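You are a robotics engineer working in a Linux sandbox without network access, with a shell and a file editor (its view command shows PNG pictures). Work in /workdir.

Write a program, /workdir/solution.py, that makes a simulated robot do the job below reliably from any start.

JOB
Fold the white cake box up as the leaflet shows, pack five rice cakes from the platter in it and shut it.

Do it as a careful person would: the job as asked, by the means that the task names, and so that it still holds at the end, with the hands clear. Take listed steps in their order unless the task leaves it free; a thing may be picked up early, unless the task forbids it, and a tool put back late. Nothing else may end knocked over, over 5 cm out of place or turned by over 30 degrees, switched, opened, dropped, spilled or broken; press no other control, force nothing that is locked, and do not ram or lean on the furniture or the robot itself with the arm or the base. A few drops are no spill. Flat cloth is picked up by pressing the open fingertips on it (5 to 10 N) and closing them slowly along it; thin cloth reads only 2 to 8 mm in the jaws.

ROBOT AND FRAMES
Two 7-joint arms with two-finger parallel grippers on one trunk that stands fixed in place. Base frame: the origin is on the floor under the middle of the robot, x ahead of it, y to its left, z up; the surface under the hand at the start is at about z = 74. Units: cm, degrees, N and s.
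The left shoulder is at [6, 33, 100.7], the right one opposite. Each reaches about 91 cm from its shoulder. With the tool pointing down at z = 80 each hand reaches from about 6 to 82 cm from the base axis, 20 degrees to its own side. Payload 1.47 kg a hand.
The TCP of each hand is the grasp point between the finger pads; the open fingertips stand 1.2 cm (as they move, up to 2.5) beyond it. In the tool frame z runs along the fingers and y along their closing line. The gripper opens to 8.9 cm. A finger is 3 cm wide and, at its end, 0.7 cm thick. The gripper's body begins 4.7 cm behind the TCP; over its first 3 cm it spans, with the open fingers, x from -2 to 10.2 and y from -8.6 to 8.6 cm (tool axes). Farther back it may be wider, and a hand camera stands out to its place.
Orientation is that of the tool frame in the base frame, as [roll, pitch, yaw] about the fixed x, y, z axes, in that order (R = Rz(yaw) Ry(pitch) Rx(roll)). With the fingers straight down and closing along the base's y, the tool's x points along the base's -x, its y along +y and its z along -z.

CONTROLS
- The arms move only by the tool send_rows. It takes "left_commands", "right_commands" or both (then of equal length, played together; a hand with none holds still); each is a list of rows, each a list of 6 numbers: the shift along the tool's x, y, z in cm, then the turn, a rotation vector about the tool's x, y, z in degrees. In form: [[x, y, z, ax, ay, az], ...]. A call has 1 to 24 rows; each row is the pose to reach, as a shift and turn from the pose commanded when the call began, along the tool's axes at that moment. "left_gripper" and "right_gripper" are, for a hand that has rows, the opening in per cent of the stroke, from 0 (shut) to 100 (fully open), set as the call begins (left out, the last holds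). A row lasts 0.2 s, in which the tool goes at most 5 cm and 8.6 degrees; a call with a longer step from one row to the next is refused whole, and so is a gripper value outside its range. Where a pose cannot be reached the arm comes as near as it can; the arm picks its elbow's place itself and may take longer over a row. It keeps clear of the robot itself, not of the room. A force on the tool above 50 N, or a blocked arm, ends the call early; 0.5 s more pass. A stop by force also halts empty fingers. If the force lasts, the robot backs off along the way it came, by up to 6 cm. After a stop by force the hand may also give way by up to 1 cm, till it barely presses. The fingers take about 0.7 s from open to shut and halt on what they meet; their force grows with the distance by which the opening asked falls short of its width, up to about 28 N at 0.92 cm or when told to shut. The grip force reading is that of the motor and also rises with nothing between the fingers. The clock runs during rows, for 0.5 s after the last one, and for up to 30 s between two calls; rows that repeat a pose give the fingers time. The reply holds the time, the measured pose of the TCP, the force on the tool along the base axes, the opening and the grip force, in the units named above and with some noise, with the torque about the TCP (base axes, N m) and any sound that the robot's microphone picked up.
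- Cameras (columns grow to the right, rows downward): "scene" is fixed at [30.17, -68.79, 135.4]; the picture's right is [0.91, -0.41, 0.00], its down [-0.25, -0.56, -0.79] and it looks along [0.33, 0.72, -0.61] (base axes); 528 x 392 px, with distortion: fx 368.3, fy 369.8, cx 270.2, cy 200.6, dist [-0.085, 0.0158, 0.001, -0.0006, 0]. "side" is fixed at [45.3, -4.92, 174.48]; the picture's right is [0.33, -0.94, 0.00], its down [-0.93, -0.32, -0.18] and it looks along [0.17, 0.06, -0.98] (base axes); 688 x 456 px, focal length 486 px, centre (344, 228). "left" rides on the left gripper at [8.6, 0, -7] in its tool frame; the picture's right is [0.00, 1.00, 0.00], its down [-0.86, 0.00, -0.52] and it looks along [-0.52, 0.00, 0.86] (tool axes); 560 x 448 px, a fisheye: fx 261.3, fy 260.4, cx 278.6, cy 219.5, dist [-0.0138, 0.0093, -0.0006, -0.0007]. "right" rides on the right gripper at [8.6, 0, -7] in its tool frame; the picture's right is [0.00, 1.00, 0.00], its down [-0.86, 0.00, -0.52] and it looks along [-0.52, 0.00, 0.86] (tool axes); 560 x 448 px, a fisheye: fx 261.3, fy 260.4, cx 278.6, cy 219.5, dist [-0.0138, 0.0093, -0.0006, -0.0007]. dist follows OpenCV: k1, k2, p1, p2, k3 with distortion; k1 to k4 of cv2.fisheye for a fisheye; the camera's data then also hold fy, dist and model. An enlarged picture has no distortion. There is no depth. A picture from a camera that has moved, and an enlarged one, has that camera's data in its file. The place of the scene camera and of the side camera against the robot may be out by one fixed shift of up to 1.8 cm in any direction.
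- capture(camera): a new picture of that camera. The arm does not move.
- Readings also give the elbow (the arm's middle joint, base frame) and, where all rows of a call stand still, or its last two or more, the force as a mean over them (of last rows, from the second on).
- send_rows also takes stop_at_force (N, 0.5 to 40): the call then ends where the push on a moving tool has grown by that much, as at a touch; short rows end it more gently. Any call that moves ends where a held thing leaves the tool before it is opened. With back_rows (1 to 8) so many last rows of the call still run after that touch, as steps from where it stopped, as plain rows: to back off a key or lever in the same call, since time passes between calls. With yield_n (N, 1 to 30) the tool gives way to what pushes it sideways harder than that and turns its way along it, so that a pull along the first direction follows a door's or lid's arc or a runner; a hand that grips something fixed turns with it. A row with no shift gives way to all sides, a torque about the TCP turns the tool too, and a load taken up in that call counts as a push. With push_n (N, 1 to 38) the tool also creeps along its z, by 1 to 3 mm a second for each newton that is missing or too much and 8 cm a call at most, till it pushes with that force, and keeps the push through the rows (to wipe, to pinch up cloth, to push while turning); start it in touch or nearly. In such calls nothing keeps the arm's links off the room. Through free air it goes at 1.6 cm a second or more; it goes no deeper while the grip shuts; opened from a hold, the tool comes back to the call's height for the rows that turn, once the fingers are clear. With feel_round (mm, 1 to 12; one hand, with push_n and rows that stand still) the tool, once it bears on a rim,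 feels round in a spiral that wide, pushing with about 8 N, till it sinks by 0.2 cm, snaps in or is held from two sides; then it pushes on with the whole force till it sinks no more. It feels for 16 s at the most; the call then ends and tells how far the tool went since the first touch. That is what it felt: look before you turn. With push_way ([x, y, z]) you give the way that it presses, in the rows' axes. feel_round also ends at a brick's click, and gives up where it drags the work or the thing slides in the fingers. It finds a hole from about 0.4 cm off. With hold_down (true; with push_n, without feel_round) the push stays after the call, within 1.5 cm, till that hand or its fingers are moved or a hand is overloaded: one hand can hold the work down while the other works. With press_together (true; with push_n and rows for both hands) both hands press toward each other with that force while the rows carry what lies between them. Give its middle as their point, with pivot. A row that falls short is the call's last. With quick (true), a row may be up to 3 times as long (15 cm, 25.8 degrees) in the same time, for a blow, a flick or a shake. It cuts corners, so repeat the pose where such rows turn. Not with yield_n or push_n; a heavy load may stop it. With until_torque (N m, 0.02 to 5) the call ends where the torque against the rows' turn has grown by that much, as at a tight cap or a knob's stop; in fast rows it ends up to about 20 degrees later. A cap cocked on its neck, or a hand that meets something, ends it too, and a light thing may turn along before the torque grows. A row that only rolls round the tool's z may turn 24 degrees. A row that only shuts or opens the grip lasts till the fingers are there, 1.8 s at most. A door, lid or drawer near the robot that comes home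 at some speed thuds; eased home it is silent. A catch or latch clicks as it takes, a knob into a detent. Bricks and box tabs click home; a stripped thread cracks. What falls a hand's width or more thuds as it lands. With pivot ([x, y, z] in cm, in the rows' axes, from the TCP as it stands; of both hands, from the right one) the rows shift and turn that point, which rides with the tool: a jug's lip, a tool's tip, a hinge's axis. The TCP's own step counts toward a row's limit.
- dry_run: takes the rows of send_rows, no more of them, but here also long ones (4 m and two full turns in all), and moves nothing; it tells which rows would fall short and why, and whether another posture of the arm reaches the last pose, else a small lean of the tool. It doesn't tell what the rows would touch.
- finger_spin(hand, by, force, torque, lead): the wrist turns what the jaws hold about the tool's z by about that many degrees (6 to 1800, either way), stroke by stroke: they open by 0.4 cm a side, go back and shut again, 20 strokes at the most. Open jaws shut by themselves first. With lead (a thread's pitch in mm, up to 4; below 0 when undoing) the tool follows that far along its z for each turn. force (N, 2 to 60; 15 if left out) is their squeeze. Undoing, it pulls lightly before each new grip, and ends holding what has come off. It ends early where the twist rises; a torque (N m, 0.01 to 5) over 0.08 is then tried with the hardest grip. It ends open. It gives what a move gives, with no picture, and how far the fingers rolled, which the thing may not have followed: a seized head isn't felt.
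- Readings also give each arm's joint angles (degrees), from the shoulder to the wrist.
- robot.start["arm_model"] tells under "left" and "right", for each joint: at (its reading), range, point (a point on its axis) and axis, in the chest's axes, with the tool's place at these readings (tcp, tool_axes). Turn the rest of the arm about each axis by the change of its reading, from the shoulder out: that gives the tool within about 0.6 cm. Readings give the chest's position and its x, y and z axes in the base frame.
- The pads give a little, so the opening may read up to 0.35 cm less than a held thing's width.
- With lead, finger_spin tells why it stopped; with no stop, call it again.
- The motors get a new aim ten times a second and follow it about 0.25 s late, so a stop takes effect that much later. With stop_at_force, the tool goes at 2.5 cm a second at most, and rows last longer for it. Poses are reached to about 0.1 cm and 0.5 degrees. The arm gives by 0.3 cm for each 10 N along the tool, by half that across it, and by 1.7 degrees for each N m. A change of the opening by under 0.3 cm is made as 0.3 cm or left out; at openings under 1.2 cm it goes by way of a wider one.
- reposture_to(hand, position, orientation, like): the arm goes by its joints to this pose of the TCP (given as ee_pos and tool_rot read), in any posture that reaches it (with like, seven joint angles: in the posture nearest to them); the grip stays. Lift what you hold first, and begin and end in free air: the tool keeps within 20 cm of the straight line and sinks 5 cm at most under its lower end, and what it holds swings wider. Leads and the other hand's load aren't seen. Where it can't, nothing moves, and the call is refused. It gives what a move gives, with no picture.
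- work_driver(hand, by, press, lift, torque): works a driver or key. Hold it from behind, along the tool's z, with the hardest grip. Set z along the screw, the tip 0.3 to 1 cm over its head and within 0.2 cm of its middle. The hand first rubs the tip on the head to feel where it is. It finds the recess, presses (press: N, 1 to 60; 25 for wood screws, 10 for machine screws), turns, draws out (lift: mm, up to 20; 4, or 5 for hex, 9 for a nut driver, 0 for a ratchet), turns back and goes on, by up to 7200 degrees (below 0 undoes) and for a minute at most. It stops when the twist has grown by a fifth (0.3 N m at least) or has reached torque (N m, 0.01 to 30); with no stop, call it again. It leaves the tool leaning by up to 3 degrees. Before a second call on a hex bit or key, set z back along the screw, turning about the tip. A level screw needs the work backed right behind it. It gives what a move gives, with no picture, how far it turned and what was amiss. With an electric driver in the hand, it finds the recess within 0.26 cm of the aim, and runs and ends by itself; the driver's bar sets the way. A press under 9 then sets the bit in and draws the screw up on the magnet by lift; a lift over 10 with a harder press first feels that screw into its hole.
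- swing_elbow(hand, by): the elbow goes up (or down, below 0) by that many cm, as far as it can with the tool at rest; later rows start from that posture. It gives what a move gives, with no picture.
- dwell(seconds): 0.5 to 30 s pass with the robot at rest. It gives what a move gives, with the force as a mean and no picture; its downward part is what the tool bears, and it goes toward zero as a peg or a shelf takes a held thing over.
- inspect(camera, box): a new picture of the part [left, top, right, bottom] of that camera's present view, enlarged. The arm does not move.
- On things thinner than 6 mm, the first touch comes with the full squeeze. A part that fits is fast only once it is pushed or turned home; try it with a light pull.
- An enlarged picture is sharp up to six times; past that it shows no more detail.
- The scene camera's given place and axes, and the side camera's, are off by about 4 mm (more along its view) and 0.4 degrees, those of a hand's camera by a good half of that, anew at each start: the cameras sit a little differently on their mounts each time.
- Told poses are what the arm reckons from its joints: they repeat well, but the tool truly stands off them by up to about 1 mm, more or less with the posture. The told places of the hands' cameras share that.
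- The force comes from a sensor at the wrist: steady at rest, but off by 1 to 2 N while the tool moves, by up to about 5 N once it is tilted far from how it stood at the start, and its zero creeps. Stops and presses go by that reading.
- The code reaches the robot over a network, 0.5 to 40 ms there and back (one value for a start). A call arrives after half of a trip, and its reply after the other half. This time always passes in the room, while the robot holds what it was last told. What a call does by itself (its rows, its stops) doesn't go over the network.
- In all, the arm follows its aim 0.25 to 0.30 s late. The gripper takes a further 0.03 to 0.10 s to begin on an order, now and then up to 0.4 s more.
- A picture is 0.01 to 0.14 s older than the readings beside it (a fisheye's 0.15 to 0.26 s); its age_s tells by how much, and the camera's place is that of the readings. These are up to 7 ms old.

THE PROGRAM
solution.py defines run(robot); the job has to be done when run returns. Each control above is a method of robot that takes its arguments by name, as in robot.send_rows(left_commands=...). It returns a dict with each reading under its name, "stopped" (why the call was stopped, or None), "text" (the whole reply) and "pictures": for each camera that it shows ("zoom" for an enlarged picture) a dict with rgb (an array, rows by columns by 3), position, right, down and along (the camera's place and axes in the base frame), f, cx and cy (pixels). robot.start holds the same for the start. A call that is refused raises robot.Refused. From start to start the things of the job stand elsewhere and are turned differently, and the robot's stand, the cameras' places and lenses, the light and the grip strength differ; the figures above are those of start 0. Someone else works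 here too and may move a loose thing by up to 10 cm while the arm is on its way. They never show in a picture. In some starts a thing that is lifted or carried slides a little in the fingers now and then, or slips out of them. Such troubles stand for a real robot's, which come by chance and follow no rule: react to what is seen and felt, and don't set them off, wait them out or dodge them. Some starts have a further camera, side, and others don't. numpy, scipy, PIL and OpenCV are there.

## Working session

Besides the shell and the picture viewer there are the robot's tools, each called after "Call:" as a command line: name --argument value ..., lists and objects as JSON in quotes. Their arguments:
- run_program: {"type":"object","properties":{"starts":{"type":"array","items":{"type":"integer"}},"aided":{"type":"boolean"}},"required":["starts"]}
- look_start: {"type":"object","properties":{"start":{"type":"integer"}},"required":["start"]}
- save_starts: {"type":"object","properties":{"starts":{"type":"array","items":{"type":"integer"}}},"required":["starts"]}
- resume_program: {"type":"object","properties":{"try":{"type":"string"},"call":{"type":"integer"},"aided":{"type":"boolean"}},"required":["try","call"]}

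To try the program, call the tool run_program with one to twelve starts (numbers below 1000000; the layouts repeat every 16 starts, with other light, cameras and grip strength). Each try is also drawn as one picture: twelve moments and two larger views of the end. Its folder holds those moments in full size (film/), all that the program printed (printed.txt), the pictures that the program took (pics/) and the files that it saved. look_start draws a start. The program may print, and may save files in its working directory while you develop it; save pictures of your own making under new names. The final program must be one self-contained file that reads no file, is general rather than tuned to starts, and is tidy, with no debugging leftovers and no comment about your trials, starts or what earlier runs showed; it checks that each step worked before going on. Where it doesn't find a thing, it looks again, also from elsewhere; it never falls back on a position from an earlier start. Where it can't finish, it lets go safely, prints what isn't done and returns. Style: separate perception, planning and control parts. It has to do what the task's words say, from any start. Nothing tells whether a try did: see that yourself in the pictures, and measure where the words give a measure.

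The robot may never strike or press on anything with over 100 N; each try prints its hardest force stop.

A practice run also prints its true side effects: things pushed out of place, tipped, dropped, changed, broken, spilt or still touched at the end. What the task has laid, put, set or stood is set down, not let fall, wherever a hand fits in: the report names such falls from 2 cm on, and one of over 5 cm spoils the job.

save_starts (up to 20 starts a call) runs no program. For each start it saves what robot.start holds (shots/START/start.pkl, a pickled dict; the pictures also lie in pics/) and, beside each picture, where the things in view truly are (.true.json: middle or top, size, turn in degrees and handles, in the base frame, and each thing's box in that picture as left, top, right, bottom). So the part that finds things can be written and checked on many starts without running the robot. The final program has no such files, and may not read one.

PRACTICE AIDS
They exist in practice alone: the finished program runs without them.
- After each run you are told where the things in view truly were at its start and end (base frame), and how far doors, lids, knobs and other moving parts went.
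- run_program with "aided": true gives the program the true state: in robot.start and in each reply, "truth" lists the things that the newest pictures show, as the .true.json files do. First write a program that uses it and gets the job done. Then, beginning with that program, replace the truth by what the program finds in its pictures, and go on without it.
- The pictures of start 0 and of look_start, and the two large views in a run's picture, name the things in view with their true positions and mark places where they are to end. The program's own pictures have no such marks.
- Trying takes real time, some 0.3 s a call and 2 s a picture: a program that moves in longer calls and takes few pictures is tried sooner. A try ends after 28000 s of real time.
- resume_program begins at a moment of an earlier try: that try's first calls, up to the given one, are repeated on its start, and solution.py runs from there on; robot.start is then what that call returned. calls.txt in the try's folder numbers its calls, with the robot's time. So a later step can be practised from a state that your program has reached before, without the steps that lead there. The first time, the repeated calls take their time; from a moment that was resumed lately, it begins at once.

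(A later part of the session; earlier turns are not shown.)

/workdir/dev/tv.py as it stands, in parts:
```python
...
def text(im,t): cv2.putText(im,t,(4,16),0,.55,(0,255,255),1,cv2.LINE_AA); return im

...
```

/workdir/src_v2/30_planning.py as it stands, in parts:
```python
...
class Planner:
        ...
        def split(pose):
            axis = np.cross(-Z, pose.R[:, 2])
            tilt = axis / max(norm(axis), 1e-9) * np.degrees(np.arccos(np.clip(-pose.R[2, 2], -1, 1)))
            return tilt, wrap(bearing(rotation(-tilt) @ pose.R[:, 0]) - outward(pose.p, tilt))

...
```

Call:
run_program --starts '[240,249,250,251,252,253,254,255]'

```text
start 240: the program ran to its end; ended at 1065 s after 577 calls; force stops 0; side effects: none; picture: runs/075_start240/film.png
truly, at the start (base frame, cm): white cake box middle [65.0, -12.0, 74.1], turned 126.0 degrees; rice cake middle [62.5, 15.6, 76.1], turned -145.0 degrees; white cake box inside top [64.9, -12.1, 74.3], turned 126.0 degrees; rice cake middle [70.6, 16.1, 76.1], turned -78.0 degrees; rice cake middle [59.6, 23.1, 76.1], turned 148.0 degrees; rice cake middle [72.7, 23.9, 76.1], turned -11.0 degrees; rice cake middle [65.8, 28.3, 76.1], turned 56.0 degrees; white cake box right back ear middle [50.0, -9.3, 74.1], turned to 0.0 degrees (shut 90.0, open 0.0); white cake box right lid wing middle [42.2, -16.2, 74.1], turned to 0.0 degrees (shut 90.0, open 0.0); white cake box back wall middle [56.5, -18.3, 74.1], turned to -0.0 degrees (shut 90.0, open 0.0); white cake box lid middle [48.3, -24.1, 74.1], turned to 0.0 degrees (shut 90.0, open 0.0); white cake box right side middle [58.6, -3.1, 74.1], turned to -0.0 degrees (shut 90.0, open 0.0); white cake box lid flap middle [40.6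, -29.8, 74.1], turned to 0.0 degrees (shut 90.0, open 0.0); platter middle [66.2, 21.4, 74.5], turned -32.0 degrees; white cake box left lid wing middle [54.0, -32.5, 74.1], turned to 0.0 degrees (shut 90.0, open 0.0); white cake box left back ear middle [63.0, -27.2, 74.1], turned to 0.0 degrees (shut 90.0, open 0.0)
truly, at the end (base frame, cm): white cake box middle [47.5, -2.3, 74.1], turned 166.0 degrees; rice cake middle [51.0, -6.9, 75.4], turned 149.0 degrees; white cake box inside top [47.4, -2.5, 74.3], turned 166.0 degrees; rice cake middle [42.7, -4.7, 75.4], turned -144.0 degrees; rice cake middle [52.4, -0.4, 75.4], turned 43.0 degrees; rice cake middle [44.1, 1.6, 75.4], turned -77.0 degrees; rice cake middle [47.6, -2.6, 75.4], turned -8.0 degrees; white cake box left back ear middle [51.4, -11.4, 76.6], turned to 89.6 degrees (shut 90.0, open 0.0); white cake box back wall middle [45.5, -10.3, 76.6], turned to 89.8 degrees (shut 90.0, open 0.0); white cake box wall top middle [49.4, 5.3, 79.0], turned to 80.5 degrees (shut 90.0, open 0.0); white cake box lid middle [47.3, -2.8, 78.9], turned to 90.7 degrees (shut 90.0, open 0.0); white cake box left lid wing middle [55.3, -4.5, 77.0], turned to 93.7 degrees (shut 90.0, open 0.0); white cake box left side middle [55.9, -4.4, 76.6], turned to 89.2 degrees (shut 90.0, open 0.0); white cake box front wall middle [49.5, 5.6, 76.6], turned to 89.5 degrees (shut 90.0, open 0.0); white cake box inner wall middle [49.3, 4.9, 76.7], turned to 98.5 degrees (shut 90.0, open 0.0); white cake box lid flap middle [49.2, 4.6, 76.9], turned to 89.4 degrees (shut 90.0, open 0.0)
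truly, parts that move: white cake box right back ear turns from 90 (shut) to 0 (open) degrees: 0 at the start, -11.6 to 149.3 on the way, 89.6 at the end; white cake box right lid wing turns from 90 (shut) to 0 (open) degrees: 0 at the start, 0 to 151.8 on the way, 90.1 at the end; white cake box back wall turns from 90 (shut) to 0 (open) degrees: -0 at the start, -0.1 to 90.6 on the way, 89.8 at the end; white cake box lid turns from 90 (shut) to 0 (open) degrees: 0 at the start, -0.6 to 90.7 on the way, 90.7 at the end; white cake box right side turns from 90 (shut) to 0 (open) degrees: -0 at the start, -0 to 140.1 on the way, 89.2 at the end; white cake box lid flap turns from 90 (shut) to 0 (open) degrees: 0 at the start, 0 to 109 on the way, 89.4 at the end; white cake box left lid wing turns from 90 (shut) to 0 (open) degrees: 0 at the start, 0 to 157.5 on the way, 93.7 at the end; white cake box left back ear turns from 90 (shut) to 0 (open) degrees: 0 at the start, -10.9 to 146.5 on the way, 89.6 at the end
The box is folded, packed and shut.

start 249: the program ran to its end; ended at 1104 s after 585 calls; force stops 1, the hardest at 50 N; side effects: none; picture: runs/075_start249/film.png
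truly, at the start (base frame, cm): white cake box middle [40.9, -18.9, 74.1], turned 170.0 degrees; rice cake middle [55.0, 22.1, 76.1], turned -40.0 degrees; white cake box inside top [40.9, -19.1, 74.3], turned 170.0 degrees; rice cake middle [50.6, 28.9, 76.1], turned 52.0 degrees; rice cake middle [49.9, 15.8, 76.1], turned -107.0 degrees; rice cake middle [42.3, 18.7, 76.1], turned -174.0 degrees; rice cake middle [42.8, 26.8, 76.1], turned 119.0 degrees; white cake box front wall middle [42.7, -8.5, 74.1], turned to -0.0 degrees (shut 90.0, open 0.0); white cake box wall top middle [43.2, -5.8, 74.1], turned to -0.0 degrees (shut 90.0, open 0.0); white cake box inner wall middle [43.7, -3.2, 74.1], turned to -0.0 degrees (shut 90.0, open 0.0); white cake box left front ear middle [53.6, -10.3, 74.1], turned to -0.0 degrees (shut 90.0, open 0.0); platter middle [48.1, 22.5, 74.5], turned -128.0 degrees; white cake box left side middle [51.8, -20.8, 74.1], turned to -0.0 degrees (shut 90.0, open 0.0); white cake box right front ear middle [31.9, -6.4, 74.1], turned to -0.0 degrees (shut 90.0, open 0.0); white cake box right side middle [30.0, -17.0, 74.1], turned to -0.0 degrees (shut 90.0, open 0.0); white cake box back wall middle [39.1, -29.3, 74.1], turned to -0.0 degrees (shut 90.0, open 0.0)
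truly, at the end (base frame, cm): white cake box middle [47.1, -3.4, 74.1], turned 166.0 degrees; rice cake middle [50.2, -8.0, 75.4], turned -173.0 degrees; white cake box inside top [47.0, -3.6, 74.3], turned 166.0 degrees; rice cake middle [42.0, -6.1, 75.4], turned 120.0 degrees; rice cake middle [52.0, -1.8, 75.4], turned -107.0 degrees; rice cake middle [43.7, 0.4, 75.4], turned 15.0 degrees; rice cake middle [47.0, -3.9, 75.4], turned -39.0 degrees; white cake box left back ear middle [51.0, -12.5, 76.6], turned to 89.6 degrees (shut 90.0, open 0.0); white cake box back wall middle [45.1, -11.3, 76.6], turned to 90.0 degrees (shut 90.0, open 0.0); platter middle [48.1, 22.5, 74.5], turned -128.0 degrees; white cake box lid middle [47.0, -3.9, 78.8], turned to 91.1 degrees (shut 90.0, open 0.0); white cake box left lid wing middle [54.9, -5.6, 77.0], turned to 93.6 degrees (shut 90.0, open 0.0); white cake box wall top middle [49.0, 4.2, 79.0], turned to 80.5 degrees (shut 90.0, open 0.0); white cake box left side middle [55.5, -5.5, 76.6], turned to 89.3 degrees (shut 90.0, open 0.0); white cake box right back ear middle [39.4, -9.6, 76.6], turned to 89.6 degrees (shut 90.0, open 0.0); white cake box front wall middle [49.1, 4.5, 76.6], turned to 89.5 degrees (shut 90.0, open 0.0)
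truly, parts that move: white cake box front wall turns from 90 (shut) to 0 (open) degrees: -0 at the start, -0 to 91.2 on the way, 89.5 at the end; white cake box wall top turns from 90 (shut) to 0 (open) degrees: -0 at the start, -0 to 97.6 on the way, 80.5 at the end; white cake box inner wall turns from 90 (shut) to 0 (open) degrees: -0 at the start, -0 to 107.6 on the way, 98.5 at the end; white cake box left front ear turns from 90 (shut) to 0 (open) degrees: -0 at the start, -9.8 to 150.5 on the way, 89.6 at the end; white cake box left side turns from 90 (shut) to 0 (open) degrees: -0 at the start, -0 to 139.2 on the way, 89.3 at the end; white cake box right front ear turns from 90 (shut) to 0 (open) degrees: -0 at the start, -12.2 to 148.2 on the way, 89.6 at the end; white cake box right side turns from 90 (shut) to 0 (open) degrees: -0 at the start, -0 to 140.4 on the way, 89.3 at the end; white cake box back wall turns from 90 (shut) to 0 (open) degrees: -0 at the start, -0.2 to 90.5 on the way, 90 at the end
fold up side wall 1: the box isn't seen
fold in the right back ear: stopped in row 2 (left hand): the force on the tool passed its limit at 50 N (the readings are from after the stop); the commanded pose is now the measured one
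pack cake 4: the cake has moved
The box is folded, packed and shut.

start 250: the program ran to its end; ended at 1029 s after 499 calls; force stops 1, the hardest at 50 N; side effects: none; picture: runs/075_start250/film.png
truly, at the start (base frame, cm): white cake box middle [53.0, 7.5, 74.1], turned 122.0 degrees; rice cake middle [55.4, 42.7, 76.1], turned 16.0 degrees; white cake box inside top [52.9, 7.4, 74.3], turned 122.0 degrees; rice cake middle [44.7, 35.1, 76.1], turned 175.0 degrees; rice cake middle [57.8, 34.9, 76.1], turned -51.0 degrees; rice cake middle [47.3, 42.8, 76.1], turned 108.0 degrees; rice cake middle [51.2, 30.2, 76.1], turned -118.0 degrees; white cake box back wall middle [44.1, 1.8, 74.1], turned to -0.0 degrees (shut 90.0, open 0.0); white cake box left back ear middle [50.1, -7.5, 74.1], turned to 0.0 degrees (shut 90.0, open 0.0); white cake box lid middle [35.6, -3.6, 74.1], turned to 0.0 degrees (shut 90.0, open 0.0); white cake box left side middle [59.0, -1.9, 74.1], turned to -0.0 degrees (shut 90.0, open 0.0); white cake box right back ear middle [38.2, 11.2, 74.1], turned to 0.0 degrees (shut 90.0, open 0.0); white cake box left lid wing middle [40.7, -12.2, 74.1], turned to 0.0 degrees (shut 90.0, open 0.0); white cake box right side middle [47.1, 16.8, 74.1], turned to -0.0 degrees (shut 90.0, open 0.0); white cake box right lid wing middle [30.0, 4.7, 74.1], turned to 0.0 degrees (shut 90.0, open 0.0); white cake box front wall middle [62.0, 13.1, 74.1], turned to -0.0 degrees (shut 90.0, open 0.0)
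truly, at the end (base frame, cm): white cake box middle [46.7, -5.0, 74.1], turned 164.0 degrees; rice cake middle [50.4, -9.8, 75.4], turned 160.0 degrees; white cake box inside top [46.6, -5.2, 74.3], turned 164.0 degrees; rice cake middle [41.9, -7.5, 75.4], turned 77.0 degrees; rice cake middle [41.3, -7.5, 77.5], turned -133.0 degrees; rice cake middle [57.8, 34.9, 76.1], turned -51.0 degrees; rice cake middle [55.4, 42.7, 76.1], turned 16.0 degrees; white cake box lid flap middle [40.3, -27.3, 88.8], turned to 65.6 degrees (shut 90.0, open 0.0); white cake box left lid wing middle [49.7, -23.5, 83.6], turned to 96.9 degrees (shut 90.0, open 0.0); white cake box lid middle [41.8, -22.2, 82.0], turned to 3.3 degrees (shut 90.0, open 0.0); white cake box right lid wing middle [34.2, -19.0, 83.6], turned to 92.6 degrees (shut 90.0, open 0.0); white cake box left back ear middle [50.3, -14.4, 76.6], turned to 86.5 degrees (shut 90.0, open 0.0); white cake box back wall middle [43.9, -14.7, 75.6], turned to 36.8 degrees (shut 90.0, open 0.0); white cake box left side middle [55.0, -7.4, 76.6], turned to 88.8 degrees (shut 90.0, open 0.0); white cake box right back ear middle [38.7, -11.1, 76.6], turned to 84.7 degrees (shut 90.0, open 0.0); white cake box wall top middle [48.8, 2.5, 79.0], turned to 81.7 degrees (shut 90.0, open 0.0)
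truly, parts that move: white cake box back wall turns from 90 (shut) to 0 (open) degrees: -0 at the start, -0.1 to 88.5 on the way, 36.8 at the end; white cake box left back ear turns from 90 (shut) to 0 (open) degrees: 0 at the start, -17.9 to 148 on the way, 86.5 at the end; white cake box lid turns from 90 (shut) to 0 (open) degrees: 0 at the start, -0.3 to 3.5 on the way, 3.3 at the end; white cake box left side turns from 90 (shut) to 0 (open) degrees: -0 at the start, -0 to 142.5 on the way, 88.8 at the end; white cake box right back ear turns from 90 (shut) to 0 (open) degrees: 0 at the start, -20 to 147.7 on the way, 84.7 at the end; white cake box left lid wing turns from 90 (shut) to 0 (open) degrees: 0 at the start, 0 to 162.5 on the way, 96.9 at the end; white cake box right side turns from 90 (shut) to 0 (open) degrees: -0 at the start, -0 to 143.3 on the way, 89.2 at the end; white cake box right lid wing turns from 90 (shut) to 0 (open) degrees: 0 at the start, 0 to 156.1 on the way, 92.6 at the end
fold in the right back ear: stopped in row 2 (left hand): the force on the tool passed its limit at 50 N (the readings are from after the stop); the commanded pose is now the measured one
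set the box on its floor, with the lid up: the box isn't seen
pack cake 2: the box isn't seen
pack cake 2: a pose is out of reach
pack cake 2: a pose is out of reach
pack cake 2: the cake met something on its way down
pack cake 2: a pose is out of reach
pack cake 2: something has moved
pack cake 2: the cake met something on its way down
pack cake 2: the cake met something on its way down
Not done: pack cake 2; pack cake 3; pack cake 4; pack cake 5; shut the lid

start 251: the program ran to its end; ended at 1068 s after 593 calls; force stops 0; side effects: none; picture: runs/075_start251/film.png
truly, at the start (base frame, cm): white cake box middle [54.3, -5.7, 74.1], turned 158.0 degrees; rice cake middle [42.8, 31.6, 76.1], turned 131.0 degrees; white cake box inside top [54.2, -5.8, 74.3], turned 158.0 degrees; rice cake middle [44.1, 23.6, 76.1], turned -162.0 degrees; rice cake middle [50.0, 35.3, 76.1], turned 64.0 degrees; rice cake middle [55.8, 29.6, 76.1], turned -28.0 degrees; rice cake middle [52.1, 22.4, 76.1], turned -95.0 degrees; white cake box right back ear middle [40.1, -11.2, 74.1], turned to 0.0 degrees (shut 90.0, open 0.0); white cake box right side middle [44.1, -1.5, 74.1], turned to -0.0 degrees (shut 90.0, open 0.0); white cake box back wall middle [50.3, -15.5, 74.1], turned to -0.0 degrees (shut 90.0, open 0.0); white cake box right lid wing middle [37.0, -21.2, 74.1], turned to 0.0 degrees (shut 90.0, open 0.0); platter middle [48.9, 28.5, 74.5], turned -116.0 degrees; white cake box right front ear middle [48.2, 8.5, 74.1], turned to -0.0 degrees (shut 90.0, open 0.0); white cake box lid middle [46.4, -24.7, 74.1], turned to 0.0 degrees (shut 90.0, open 0.0); white cake box front wall middle [58.3, 4.1, 74.1], turned to -0.0 degrees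 (shut 90.0, open 0.0); white cake box wall top middle [59.4, 6.6, 74.1], turned to -0.0 degrees (shut 90.0, open 0.0)
truly, at the end (base frame, cm): white cake box middle [48.1, -3.4, 74.1], turned 166.0 degrees; rice cake middle [51.4, -7.9, 75.4], turned 117.0 degrees; white cake box inside top [48.1, -3.5, 74.3], turned 166.0 degrees; rice cake middle [43.4, -6.0, 75.4], turned -162.0 degrees; rice cake middle [53.1, -1.8, 75.4], turned 50.0 degrees; rice cake middle [44.7, 0.3, 75.4], turned -95.0 degrees; rice cake middle [48.1, -3.9, 75.4], turned -42.0 degrees; white cake box left back ear middle [52.0, -12.4, 76.6], turned to 89.6 degrees (shut 90.0, open 0.0); white cake box back wall middle [46.1, -11.3, 76.6], turned to 89.9 degrees (shut 90.0, open 0.0); white cake box lid middle [48.0, -3.9, 78.7], turned to 91.8 degrees (shut 90.0, open 0.0); platter middle [49.0, 28.5, 74.5], turned -116.0 degrees; white cake box wall top middle [50.0, 4.2, 79.0], turned to 81.5 degrees (shut 90.0, open 0.0); white cake box left lid wing middle [56.0, -5.6, 76.9], turned to 91.4 degrees (shut 90.0, open 0.0); white cake box left side middle [56.5, -5.5, 76.6], turned to 89.3 degrees (shut 90.0, open 0.0); white cake box front wall middle [50.1, 4.6, 76.6], turned to 89.5 degrees (shut 90.0, open 0.0); white cake box inner wall middle [49.9, 3.9, 76.7], turned to 97.5 degrees (shut 90.0, open 0.0)
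truly, parts that move: white cake box right back ear turns from 90 (shut) to 0 (open) degrees: 0 at the start, -12 to 148.4 on the way, 89.6 at the end; white cake box right side turns from 90 (shut) to 0 (open) degrees: -0 at the start, -0 to 140.3 on the way, 89.4 at the end; white cake box back wall turns from 90 (shut) to 0 (open) degrees: -0 at the start, -0 to 90.5 on the way, 89.9 at the end; white cake box right lid wing turns from 90 (shut) to 0 (open) degrees: 0 at the start, 0 to 148.9 on the way, 88.3 at the end; white cake box right front ear turns from 90 (shut) to 0 (open) degrees: -0 at the start, -12 to 147.4 on the way, 89.6 at the end; white cake box lid turns from 90 (shut) to 0 (open) degrees: 0 at the start, -0.9 to 91.8 on the way, 91.8 at the end; white cake box front wall turns from 90 (shut) to 0 (open) degrees: -0 at the start, -0 to 91.3 on the way, 89.5 at the end; white cake box wall top turns from 90 (shut) to 0 (open) degrees: -0 at the start, -0 to 96.8 on the way, 81.5 at the end
pack cake 4: the cake isn't between the fingers
The box is folded, packed and shut.

start 252: the program ran to its end; ended at 1011 s after 555 calls; force stops 0; side effects: none; picture: runs/075_start252/film.png
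truly, at the start (base frame, cm): white cake box middle [41.0, -10.8, 74.1], turned -117.0 degrees; rice cake middle [38.2, 22.1, 76.1], turned 175.0 degrees; white cake box inside top [41.2, -10.9, 74.3], turned -117.0 degrees; rice cake middle [40.7, 29.8, 76.1], turned 108.0 degrees; rice cake middle [48.9, 29.7, 76.1], turned 16.0 degrees; rice cake middle [44.7, 17.3, 76.1], turned -118.0 degrees; rice cake middle [51.3, 22.0, 76.1], turned -51.0 degrees; white cake box front wall middle [31.6, -6.0, 74.1], turned to -0.0 degrees (shut 90.0, open 0.0); white cake box wall top middle [29.2, -4.7, 74.1], turned to -0.0 degrees (shut 90.0, open 0.0); white cake box left side middle [46.1, -1.0, 74.1], turned to -0.0 degrees (shut 90.0, open 0.0); white cake box left front ear middle [36.5, 3.9, 74.1], turned to -0.0 degrees (shut 90.0, open 0.0); white cake box inner wall middle [26.8, -3.5, 74.1], turned to -0.0 degrees (shut 90.0, open 0.0); white cake box right side middle [35.9, -20.6, 74.1], turned to -0.0 degrees (shut 90.0, open 0.0); white cake box back wall middle [50.4, -15.7, 74.1], turned to -0.0 degrees (shut 90.0, open 0.0); white cake box right front ear middle [26.4, -15.7, 74.1], turned to -0.0 degrees (shut 90.0, open 0.0); white cake box left back ear middle [55.4, -5.8, 74.1], turned to 0.0 degrees (shut 90.0, open 0.0)
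truly, at the end (base frame, cm): white cake box middle [47.7, -2.7, 74.1], turned 166.0 degrees; rice cake middle [51.1, -7.6, 75.4], turned 175.0 degrees; white cake box inside top [47.7, -2.9, 74.3], turned 166.0 degrees; rice cake middle [42.5, -5.6, 75.4], turned 94.0 degrees; rice cake middle [52.5, -1.4, 75.4], turned -116.0 degrees; rice cake middle [44.4, 0.8, 75.4], turned 3.0 degrees; rice cake middle [47.5, -3.4, 75.4], turned -50.0 degrees; white cake box left back ear middle [51.7, -11.8, 76.6], turned to 89.6 degrees (shut 90.0, open 0.0); white cake box back wall middle [45.8, -10.7, 76.6], turned to 89.9 degrees (shut 90.0, open 0.0); white cake box wall top middle [49.5, 4.9, 79.0], turned to 83.4 degrees (shut 90.0, open 0.0); platter middle [44.7, 24.2, 74.5], turned -72.0 degrees; white cake box lid middle [47.6, -3.2, 78.7], turned to 92.1 degrees (shut 90.0, open 0.0); white cake box left lid wing middle [55.6, -4.9, 76.8], turned to 91.7 degrees (shut 90.0, open 0.0); white cake box left side middle [56.1, -4.8, 76.6], turned to 89.4 degrees (shut 90.0, open 0.0); white cake box right back ear middle [40.1, -9.0, 76.6], turned to 89.6 degrees (shut 90.0, open 0.0); white cake box front wall middle [49.6, 5.2, 76.6], turned to 89.4 degrees (shut 90.0, open 0.0)
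truly, parts that move: white cake box front wall turns from 90 (shut) to 0 (open) degrees: -0 at the start, -0 to 90.9 on the way, 89.4 at the end; white cake box wall top turns from 90 (shut) to 0 (open) degrees: -0 at the start, -0 to 98.1 on the way, 83.4 at the end; white cake box left side turns from 90 (shut) to 0 (open) degrees: -0 at the start, -0 to 142.4 on the way, 89.4 at the end; white cake box left front ear turns from 90 (shut) to 0 (open) degrees: -0 at the start, -17.6 to 145.3 on the way, 89.6 at the end; white cake box inner wall turns from 90 (shut) to 0 (open) degrees: -0 at the start, -0 to 108.6 on the way, 95.7 at the end; white cake box right side turns from 90 (shut) to 0 (open) degrees: -0 at the start, -0 to 139.8 on the way, 89.9 at the end; white cake box back wall turns from 90 (shut) to 0 (open) degrees: -0 at the start, -0.1 to 90.5 on the way, 89.9 at the end; white cake box right front ear turns from 90 (shut) to 0 (open) degrees: -0 at the start, -11 to 147.5 on the way, 89.6 at the end
The box is folded, packed and shut.

start 253: the program ran to its end; ended at 948 s after 514 calls; force stops 0; side effects: none; picture: runs/075_start253/film.png
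truly, at the start (base frame, cm): white cake box middle [50.3, -14.1, 74.1], turned -126.0 degrees; rice cake middle [37.3, 26.3, 76.1], turned -175.0 degrees; white cake box inside top [50.4, -14.2, 74.3], turned -126.0 degrees; rice cake middle [45.1, 23.9, 76.1], turned -108.0 degrees; rice cake middle [44.8, 37.1, 76.1], turned 51.0 degrees; rice cake middle [37.1, 34.4, 76.1], turned 118.0 degrees; rice cake middle [49.7, 30.6, 76.1], turned -16.0 degrees; white cake box wall top middle [39.5, -6.2, 74.1], turned to -0.0 degrees (shut 90.0, open 0.0); white cake box inner wall middle [37.3, -4.7, 74.1], turned to -0.0 degrees (shut 90.0, open 0.0); white cake box front wall middle [41.7, -7.9, 74.1], turned to -0.0 degrees (shut 90.0, open 0.0); platter middle [42.8, 30.5, 74.5], turned 164.0 degrees; white cake box left front ear middle [48.1, 1.2, 74.1], turned to -0.0 degrees (shut 90.0, open 0.0); white cake box right front ear middle [35.1, -16.7, 74.1], turned to -0.0 degrees (shut 90.0, open 0.0); white cake box left side middle [56.8, -5.1, 74.1], turned to -0.0 degrees (shut 90.0, open 0.0); white cake box right side middle [43.8, -23.0, 74.1], turned to -0.0 degrees (shut 90.0, open 0.0); white cake box back wall middle [58.8, -20.3, 74.1], turned to -0.0 degrees (shut 90.0, open 0.0)
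truly, at the end (base frame, cm): white cake box middle [47.8, -3.1, 74.1], turned 164.0 degrees; rice cake middle [51.3, -8.0, 75.4], turned 101.0 degrees; white cake box inside top [47.8, -3.3, 74.3], turned 164.0 degrees; rice cake middle [43.0, -5.8, 75.4], turned -176.0 degrees; rice cake middle [52.7, -1.9, 75.4], turned 35.0 degrees; rice cake middle [44.5, 0.4, 75.4], turned -109.0 degrees; rice cake middle [47.7, -3.9, 75.4], turned -31.0 degrees; white cake box left back ear middle [51.5, -12.3, 76.6], turned to 89.5 degrees (shut 90.0, open 0.0); white cake box back wall middle [45.6, -11.0, 76.6], turned to 89.4 degrees (shut 90.0, open 0.0); white cake box lid middle [47.7, -3.7, 78.8], turned to 91.6 degrees (shut 90.0, open 0.0); white cake box wall top middle [49.9, 4.4, 79.0], turned to 84.1 degrees (shut 90.0, open 0.0); white cake box left lid wing middle [55.5, -5.6, 77.0], turned to 94.3 degrees (shut 90.0, open 0.0); white cake box left side middle [56.2, -5.5, 76.6], turned to 89.3 degrees (shut 90.0, open 0.0); white cake box right back ear middle [40.0, -9.1, 76.6], turned to 89.5 degrees (shut 90.0, open 0.0); platter middle [42.8, 30.5, 74.5], turned 164.0 degrees; white cake box front wall middle [50.0, 4.7, 76.6], turned to 89.4 degrees (shut 90.0, open 0.0)
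truly, parts that move: white cake box wall top turns from 90 (shut) to 0 (open) degrees: -0 at the start, -0 to 98.2 on the way, 84.1 at the end; white cake box inner wall turns from 90 (shut) to 0 (open) degrees: -0 at the start, -0 to 108.8 on the way, 95 at the end; white cake box front wall turns from 90 (shut) to 0 (open) degrees: -0 at the start, -0 to 90.9 on the way, 89.4 at the end; white cake box left front ear turns from 90 (shut) to 0 (open) degrees: -0 at the start, -17.5 to 147.5 on the way, 89.6 at the end; white cake box right front ear turns from 90 (shut) to 0 (open) degrees: -0 at the start, -16.7 to 147.1 on the way, 89.6 at the end; white cake box left side turns from 90 (shut) to 0 (open) degrees: -0 at the start, -0 to 142.4 on the way, 89.3 at the end; white cake box right side turns from 90 (shut) to 0 (open) degrees: -0 at the start, -0 to 142 on the way, 89.9 at the end; white cake box back wall turns from 90 (shut) to 0 (open) degrees: -0 at the start, -0.1 to 90.5 on the way, 89.4 at the end
The box is folded, packed and shut.

start 254: the program ran to its end; ended at 974 s after 527 calls; force stops 0; side effects: none; picture: runs/075_start254/film.png
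truly, at the start (base frame, cm): white cake box middle [58.2, -13.3, 74.1], turned -109.0 degrees; rice cake middle [48.5, 23.9, 76.1], turned 168.0 degrees; white cake box inside top [58.4, -13.3, 74.3], turned -109.0 degrees; rice cake middle [54.8, 18.8, 76.1], turned -125.0 degrees; rice cake middle [51.4, 31.5, 76.1], turned 101.0 degrees; rice cake middle [59.5, 31.1, 76.1], turned 34.0 degrees; rice cake middle [61.6, 23.2, 76.1], turned -58.0 degrees; platter middle [55.1, 25.7, 74.5], turned -146.0 degrees; white cake box inner wall middle [43.1, -7.9, 74.1], turned to -0.0 degrees (shut 90.0, open 0.0); white cake box wall top middle [45.7, -8.8, 74.1], turned to -0.0 degrees (shut 90.0, open 0.0); white cake box front wall middle [48.3, -9.7, 74.1], turned to -0.0 degrees (shut 90.0, open 0.0); white cake box left front ear middle [51.8, 0.7, 74.1], turned to -0.0 degrees (shut 90.0, open 0.0); white cake box right front ear middle [44.4, -20.1, 74.1], turned to -0.0 degrees (shut 90.0, open 0.0); white cake box left side middle [61.9, -2.8, 74.1], turned to -0.0 degrees (shut 90.0, open 0.0); white cake box right side middle [54.6, -23.7, 74.1], turned to -0.0 degrees (shut 90.0, open 0.0)
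truly, at the end (base frame, cm): white cake box middle [50.1, -2.9, 74.1], turned 166.0 degrees; rice cake middle [53.5, -7.8, 75.4], turned 169.0 degrees; white cake box inside top [50.1, -3.1, 74.3], turned 166.0 degrees; rice cake middle [45.5, -5.5, 75.4], turned 86.0 degrees; rice cake middle [55.1, -1.6, 75.4], turned -126.0 degrees; rice cake middle [46.7, 0.6, 75.4], turned 18.0 degrees; rice cake middle [50.0, -3.6, 75.4], turned -90.0 degrees; white cake box left back ear middle [54.0, -12.0, 76.6], turned to 89.5 degrees (shut 90.0, open 0.0); white cake box back wall middle [48.1, -10.9, 76.6], turned to 89.2 degrees (shut 90.0, open 0.0); platter middle [55.1, 25.7, 74.5], turned -146.0 degrees; white cake box lid middle [50.0, -3.5, 78.6], turned to 93.3 degrees (shut 90.0, open 0.0); white cake box wall top middle [52.1, 4.7, 79.0], turned to 81.1 degrees (shut 90.0, open 0.0); white cake box right back ear middle [42.4, -9.0, 76.6], turned to 89.5 degrees (shut 90.0, open 0.0); white cake box left lid wing middle [57.8, -5.3, 76.8], turned to 95.4 degrees (shut 90.0, open 0.0); white cake box left side middle [58.5, -5.1, 76.6], turned to 89.5 degrees (shut 90.0, open 0.0); white cake box right front ear middle [46.6, 6.1, 76.6], turned to 89.6 degrees (shut 90.0, open 0.0)
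truly, parts that move: white cake box inner wall turns from 90 (shut) to 0 (open) degrees: -0 at the start, -0 to 107.5 on the way, 97.9 at the end; white cake box wall top turns from 90 (shut) to 0 (open) degrees: -0 at the start, -0 to 98.5 on the way, 81.1 at the end; white cake box front wall turns from 90 (shut) to 0 (open) degrees: -0 at the start, -0 to 90.8 on the way, 89.5 at the end; white cake box left front ear turns from 90 (shut) to 0 (open) degrees: -0 at the start, -14.3 to 148.2 on the way, 89.6 at the end; white cake box right front ear turns from 90 (shut) to 0 (open) degrees: -0 at the start, -18.9 to 147.5 on the way, 89.6 at the end; white cake box left side turns from 90 (shut) to 0 (open) degrees: -0 at the start, -0 to 141.4 on the way, 89.5 at the end; white cake box right side turns from 90 (shut) to 0 (open) degrees: -0 at the start, -0 to 142.9 on the way, 89.9 at the end; white cake box right back ear turns from 90 (shut) to 0 (open) degrees: 0 at the start, -18.8 to 148.8 on the way, 89.5 at the end
pack cake 5: the cake has moved
The box is folded, packed and shut.

start 255: the program ran to its end; ended at 945 s after 509 calls; force stops 0; side effects: none; picture: runs/075_start255/film.png
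truly, at the start (base frame, cm): white cake box middle [37.2, -17.7, 74.1], turned -60.0 degrees; rice cake middle [49.2, 29.4, 76.1], turned 31.0 degrees; white cake box inside top [37.4, -17.6, 74.3], turned -60.0 degrees; rice cake middle [50.9, 21.4, 76.1], turned -61.0 degrees; rice cake middle [41.2, 30.2, 76.1], turned 98.0 degrees; rice cake middle [43.8, 17.4, 76.1], turned -128.0 degrees; rice cake middle [37.8, 22.8, 76.1], turned 165.0 degrees; white cake box back wall middle [46.3, -12.3, 74.1], turned to -0.0 degrees (shut 90.0, open 0.0); white cake box lid middle [55.0, -7.3, 74.1], turned to 0.0 degrees (shut 90.0, open 0.0); platter middle [44.6, 24.3, 74.5], turned -149.0 degrees; white cake box right back ear middle [51.9, -21.9, 74.1], turned to 0.0 degrees (shut 90.0, open 0.0); white cake box right lid wing middle [60.4, -15.8, 74.1], turned to 0.0 degrees (shut 90.0, open 0.0); white cake box left back ear middle [40.7, -2.8, 74.1], turned to 0.0 degrees (shut 90.0, open 0.0); white cake box left lid wing middle [50.2, 1.6, 74.1], turned to 0.0 degrees (shut 90.0, open 0.0); white cake box lid flap middle [63.3, -2.4, 74.1], turned to 0.0 degrees (shut 90.0, open 0.0); white cake box right side middle [42.8, -27.2, 74.1], turned to -0.0 degrees (shut 90.0, open 0.0)
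truly, at the end (base frame, cm): white cake box middle [47.9, -3.0, 74.1], turned 165.0 degrees; rice cake middle [51.3, -7.8, 75.4], turned 164.0 degrees; white cake box inside top [47.9, -3.2, 74.3], turned 165.0 degrees; rice cake middle [43.1, -5.6, 75.4], turned 83.0 degrees; rice cake middle [52.9, -1.6, 75.4], turned -129.0 degrees; rice cake middle [44.6, 0.6, 75.4], turned 15.0 degrees; rice cake middle [47.9, -3.6, 75.4], turned -61.0 degrees; white cake box left back ear middle [51.7, -12.1, 76.6], turned to 89.6 degrees (shut 90.0, open 0.0); white cake box back wall middle [45.8, -10.9, 76.6], turned to 89.9 degrees (shut 90.0, open 0.0); platter middle [44.6, 24.3, 74.5], turned -149.0 degrees; white cake box wall top middle [50.0, 4.6, 79.0], turned to 84.3 degrees (shut 90.0, open 0.0); white cake box lid middle [47.8, -3.5, 78.6], turned to 92.6 degrees (shut 90.0, open 0.0); white cake box left lid wing middle [55.7, -5.4, 76.8], turned to 93.4 degrees (shut 90.0, open 0.0); white cake box left side middle [56.3, -5.3, 76.6], turned to 89.5 degrees (shut 90.0, open 0.0); white cake box right back ear middle [40.2, -9.0, 76.5], turned to 89.6 degrees (shut 90.0, open 0.0); white cake box front wall middle [50.1, 4.9, 76.6], turned to 89.4 degrees (shut 90.0, open 0.0)
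truly, parts that move: white cake box back wall turns from 90 (shut) to 0 (open) degrees: -0 at the start, -0.1 to 90.5 on the way, 89.9 at the end; white cake box lid turns from 90 (shut) to 0 (open) degrees: 0 at the start, -0.5 to 92.6 on the way, 92.6 at the end; white cake box right back ear turns from 90 (shut) to 0 (open) degrees: 0 at the start, -23.5 to 148.6 on the way, 89.6 at the end; white cake box right lid wing turns from 90 (shut) to 0 (open) degrees: 0 at the start, 0 to 153.3 on the way, 91.1 at the end; white cake box left back ear turns from 90 (shut) to 0 (open) degrees: 0 at the start, -11.5 to 148.4 on the way, 89.6 at the end; white cake box left lid wing turns from 90 (shut) to 0 (open) degrees: 0 at the start, 0 to 157.1 on the way, 93.4 at the end; white cake box lid flap turns from 90 (shut) to 0 (open) degrees: 0 at the start, 0 to 111.4 on the way, 87.6 at the end; white cake box right side turns from 90 (shut) to 0 (open) degrees: -0 at the start, -0 to 144.5 on the way, 89.9 at the end
The box is folded, packed and shut.
```

View /workdir/runs/075_start250/film.png

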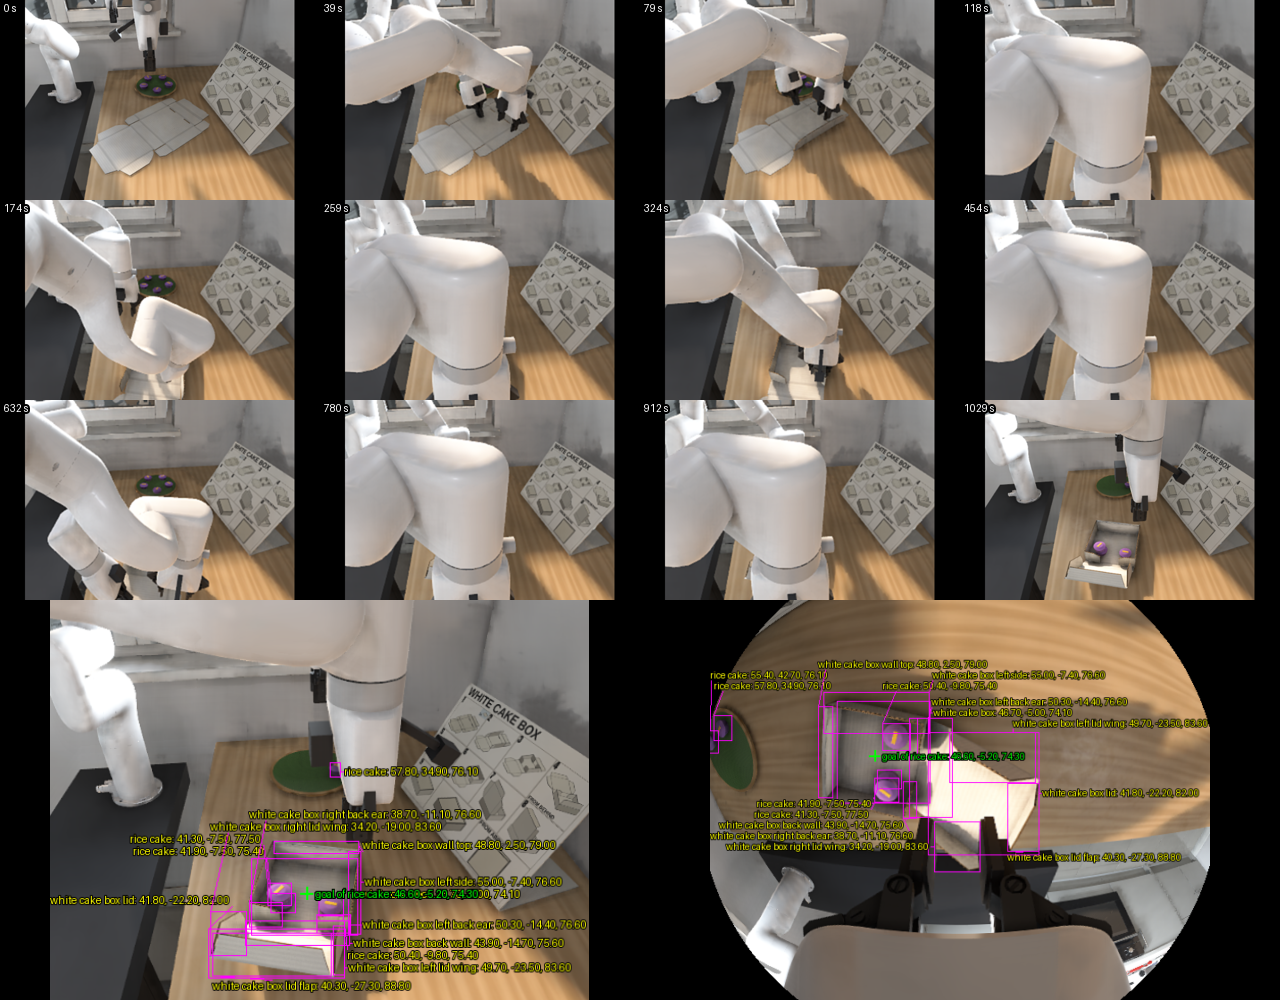

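```bash
cd /workdir/runs/075_start250 && ls | head; ls pics | wc -l; ls pics | tail -150 | grep png | tr '\n' ' '; echo; wc calls.txt; sed -n '380,400p' calls.txt | cut -c1-300
```

```text
calls.txt
film
film.png
pics
printed.txt
solution.py
302
355_left.png 356_right.png 360_left.png 361_right.png 364_left.png 365_right.png 371_left.png 372_right.png 386_left.png 387_right.png 392_left.png 393_right.png 397_left.png 398_right.png 401_left.png 404_left.png 406_left.png 416_left.png 419_left.png 420_left.png 421_right.png 426_left.png 427_right.png 429_left.png 432_left.png 434_left.png 444_left.png 447_left.png 448_left.png 449_right.png 452_left.png 453_right.png 455_left.png 456_right.png 458_left.png 462_left.png 463_right.png 465_left.png 467_left.png 468_left.png 469_right.png 476_left.png 477_right.png 480_left.png 483_left.png 485_left.png 495_left.png 498_left.png 499_left.png 500_right.png 503_left.png 504_right.png 508_left.png 509_right.png 511_left.png 516_left.png 517_right.png 519_left.png 522_left.png 523_left.png 524_right.png 525_left.png 526_right.png 529_left.png 530_right.png 532_left.png 535_left.png 536_left.png 537_right.png 540_left.png 541_right.png 544_left.png 546_left.png 547_left.png 548_right.png 
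  499  1996 10480 calls.txt
380 812.1 s send_rows
381 813.1 s send_rows
382 813.1 s capture
383 814.5 s send_rows
384 814.5 s capture
385 817.4 s send_rows
386 818.6 s send_rows
387 819.6 s dwell
388 820.3 s send_rows
389 821.3 s dwell
390 822.3 s send_rows
391 823.3 s dwell
392 824.9 s send_rows
393 824.9 s capture
394 830.3 s send_rows
395 833.2 s send_rows
396 833.2 s capture
397 833.3 s capture
398 833.3 s capture
399 841.8 s send_rows
400 846.1 s send_rows
```

```bash
cd /workdir/runs/075_start250 && python3 - <<'EOF'
from PIL import Image, ImageDraw
names="420_left 421_right 426_left 427_right 448_left 449_right 452_left 453_right 455_left 456_right 458_left 462_left 463_right 465_left 467_left 468_left 476_left 480_left 498_left 499_left".split()
W,H=336,269
im=Image.new('RGB',(5*W,4*H))
for k,n in enumerate(names):
    p=Image.open(f'pics/{n}.png').convert('RGB').resize((W,H)); ImageDraw.Draw(p).text((5,5),n,fill='yellow'); im.paste(p,((k%5)*W,(k//5)*H))
im.save('/tmp/m.png')
EOF
sed -n '400,499p' calls.txt | awk '{printf "%s:%s:%s ",$1,$2,substr($4,1,4)}'; ls /workdir/dev
```

```text
400:846.1:send 401:846.1:capt 402:846.2:capt 403:852.6:send 404:852.6:capt 405:852.7:capt 406:861.2:send 407:861.2:capt 408:865.8:send 409:868.0:send 410:868.0:capt 411:868.1:capt 412:872.5:send 413:872.5:capt 414:875.1:send 415:875.1:capt 416:875.1:capt 417:875.2:capt 418:880.8:send 419:882.1:send 420:883.5:send 421:884.2:send 422:885.0:send 423:888.4:send 424:888.4:capt 425:888.4:capt 426:894.4:send 427:898.7:send 428:898.7:capt 429:900.8:send 430:901.8:send 431:901.8:capt 432:903.2:send 433:903.2:capt 434:906.1:send 435:907.0:send 436:908.0:dwel 437:908.8:send 438:909.8:dwel 439:910.8:send 440:911.8:dwel 441:913.4:send 442:913.4:capt 443:918.8:send 444:920.1:send 445:920.1:capt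 446:920.2:capt 447:920.2:capt 448:927.5:send 449:931.9:send 450:932.0:capt 451:932.0:capt 452:940.5:send 453:943.2:send 454:945.4:send 455:945.4:capt 456:945.5:capt 457:953.0:send 458:953.0:capt 459:957.4:send 460:960.7:send 461:962.8:send 462:962.8:capt 463:962.9:capt 464:971.3:send 465:971.3:capt 466:976.7:send 467:978.1:send 468:978.1:capt 469:978.1:capt 470:978.2:capt 471:980.5:capt 472:980.5:capt 473:989.3:send 474:991.3:send 475:991.3:capt 476:991.3:capt 477:1000.3:send 478:1000.3:capt 479:1005.7:send 480:1007.1:send 481:1007.1:capt 482:1007.2:capt 483:1007.2:capt 484:1008.8:send 485:1010.8:send 486:1010.8:capt 487:1010.9:capt 488:1015.0:send 489:1015.0:capt 490:1016.4:send 491:1016.4:capt 492:1016.5:capt 493:1016.5:capt 494:1021.0:send 495:1022.1:send 496:1022.8:send 497:1024.2:send 498:1025.8:send 499:1029.0:send arm.py
box.py
build.py
cam.py
dbg.py
e1.py
e10.py
e11.py
e12.py
e13.py
e14.py
e15.py
e16.py
e17.py
e2.py
e3.py
e4.py
e5.py
e6.py
e7.py
e8.py
e9.py
ed.py
grid.py
lg.sh
lib.py
mk
mont.py
ops.py
ops2.py
rect.py
show.py
sum.sh
t1.py
t2.py
t3.py
t4.py
t5.py
t6.py
t7.py
t8.py
t9.py
tc.py
td.py
te.py
tf.py
tg.py
th.py
ti.py
tj.py
top.py
truth.py
tv.py
x.py
x1.py
xa.py
xb.py
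xc.py
```

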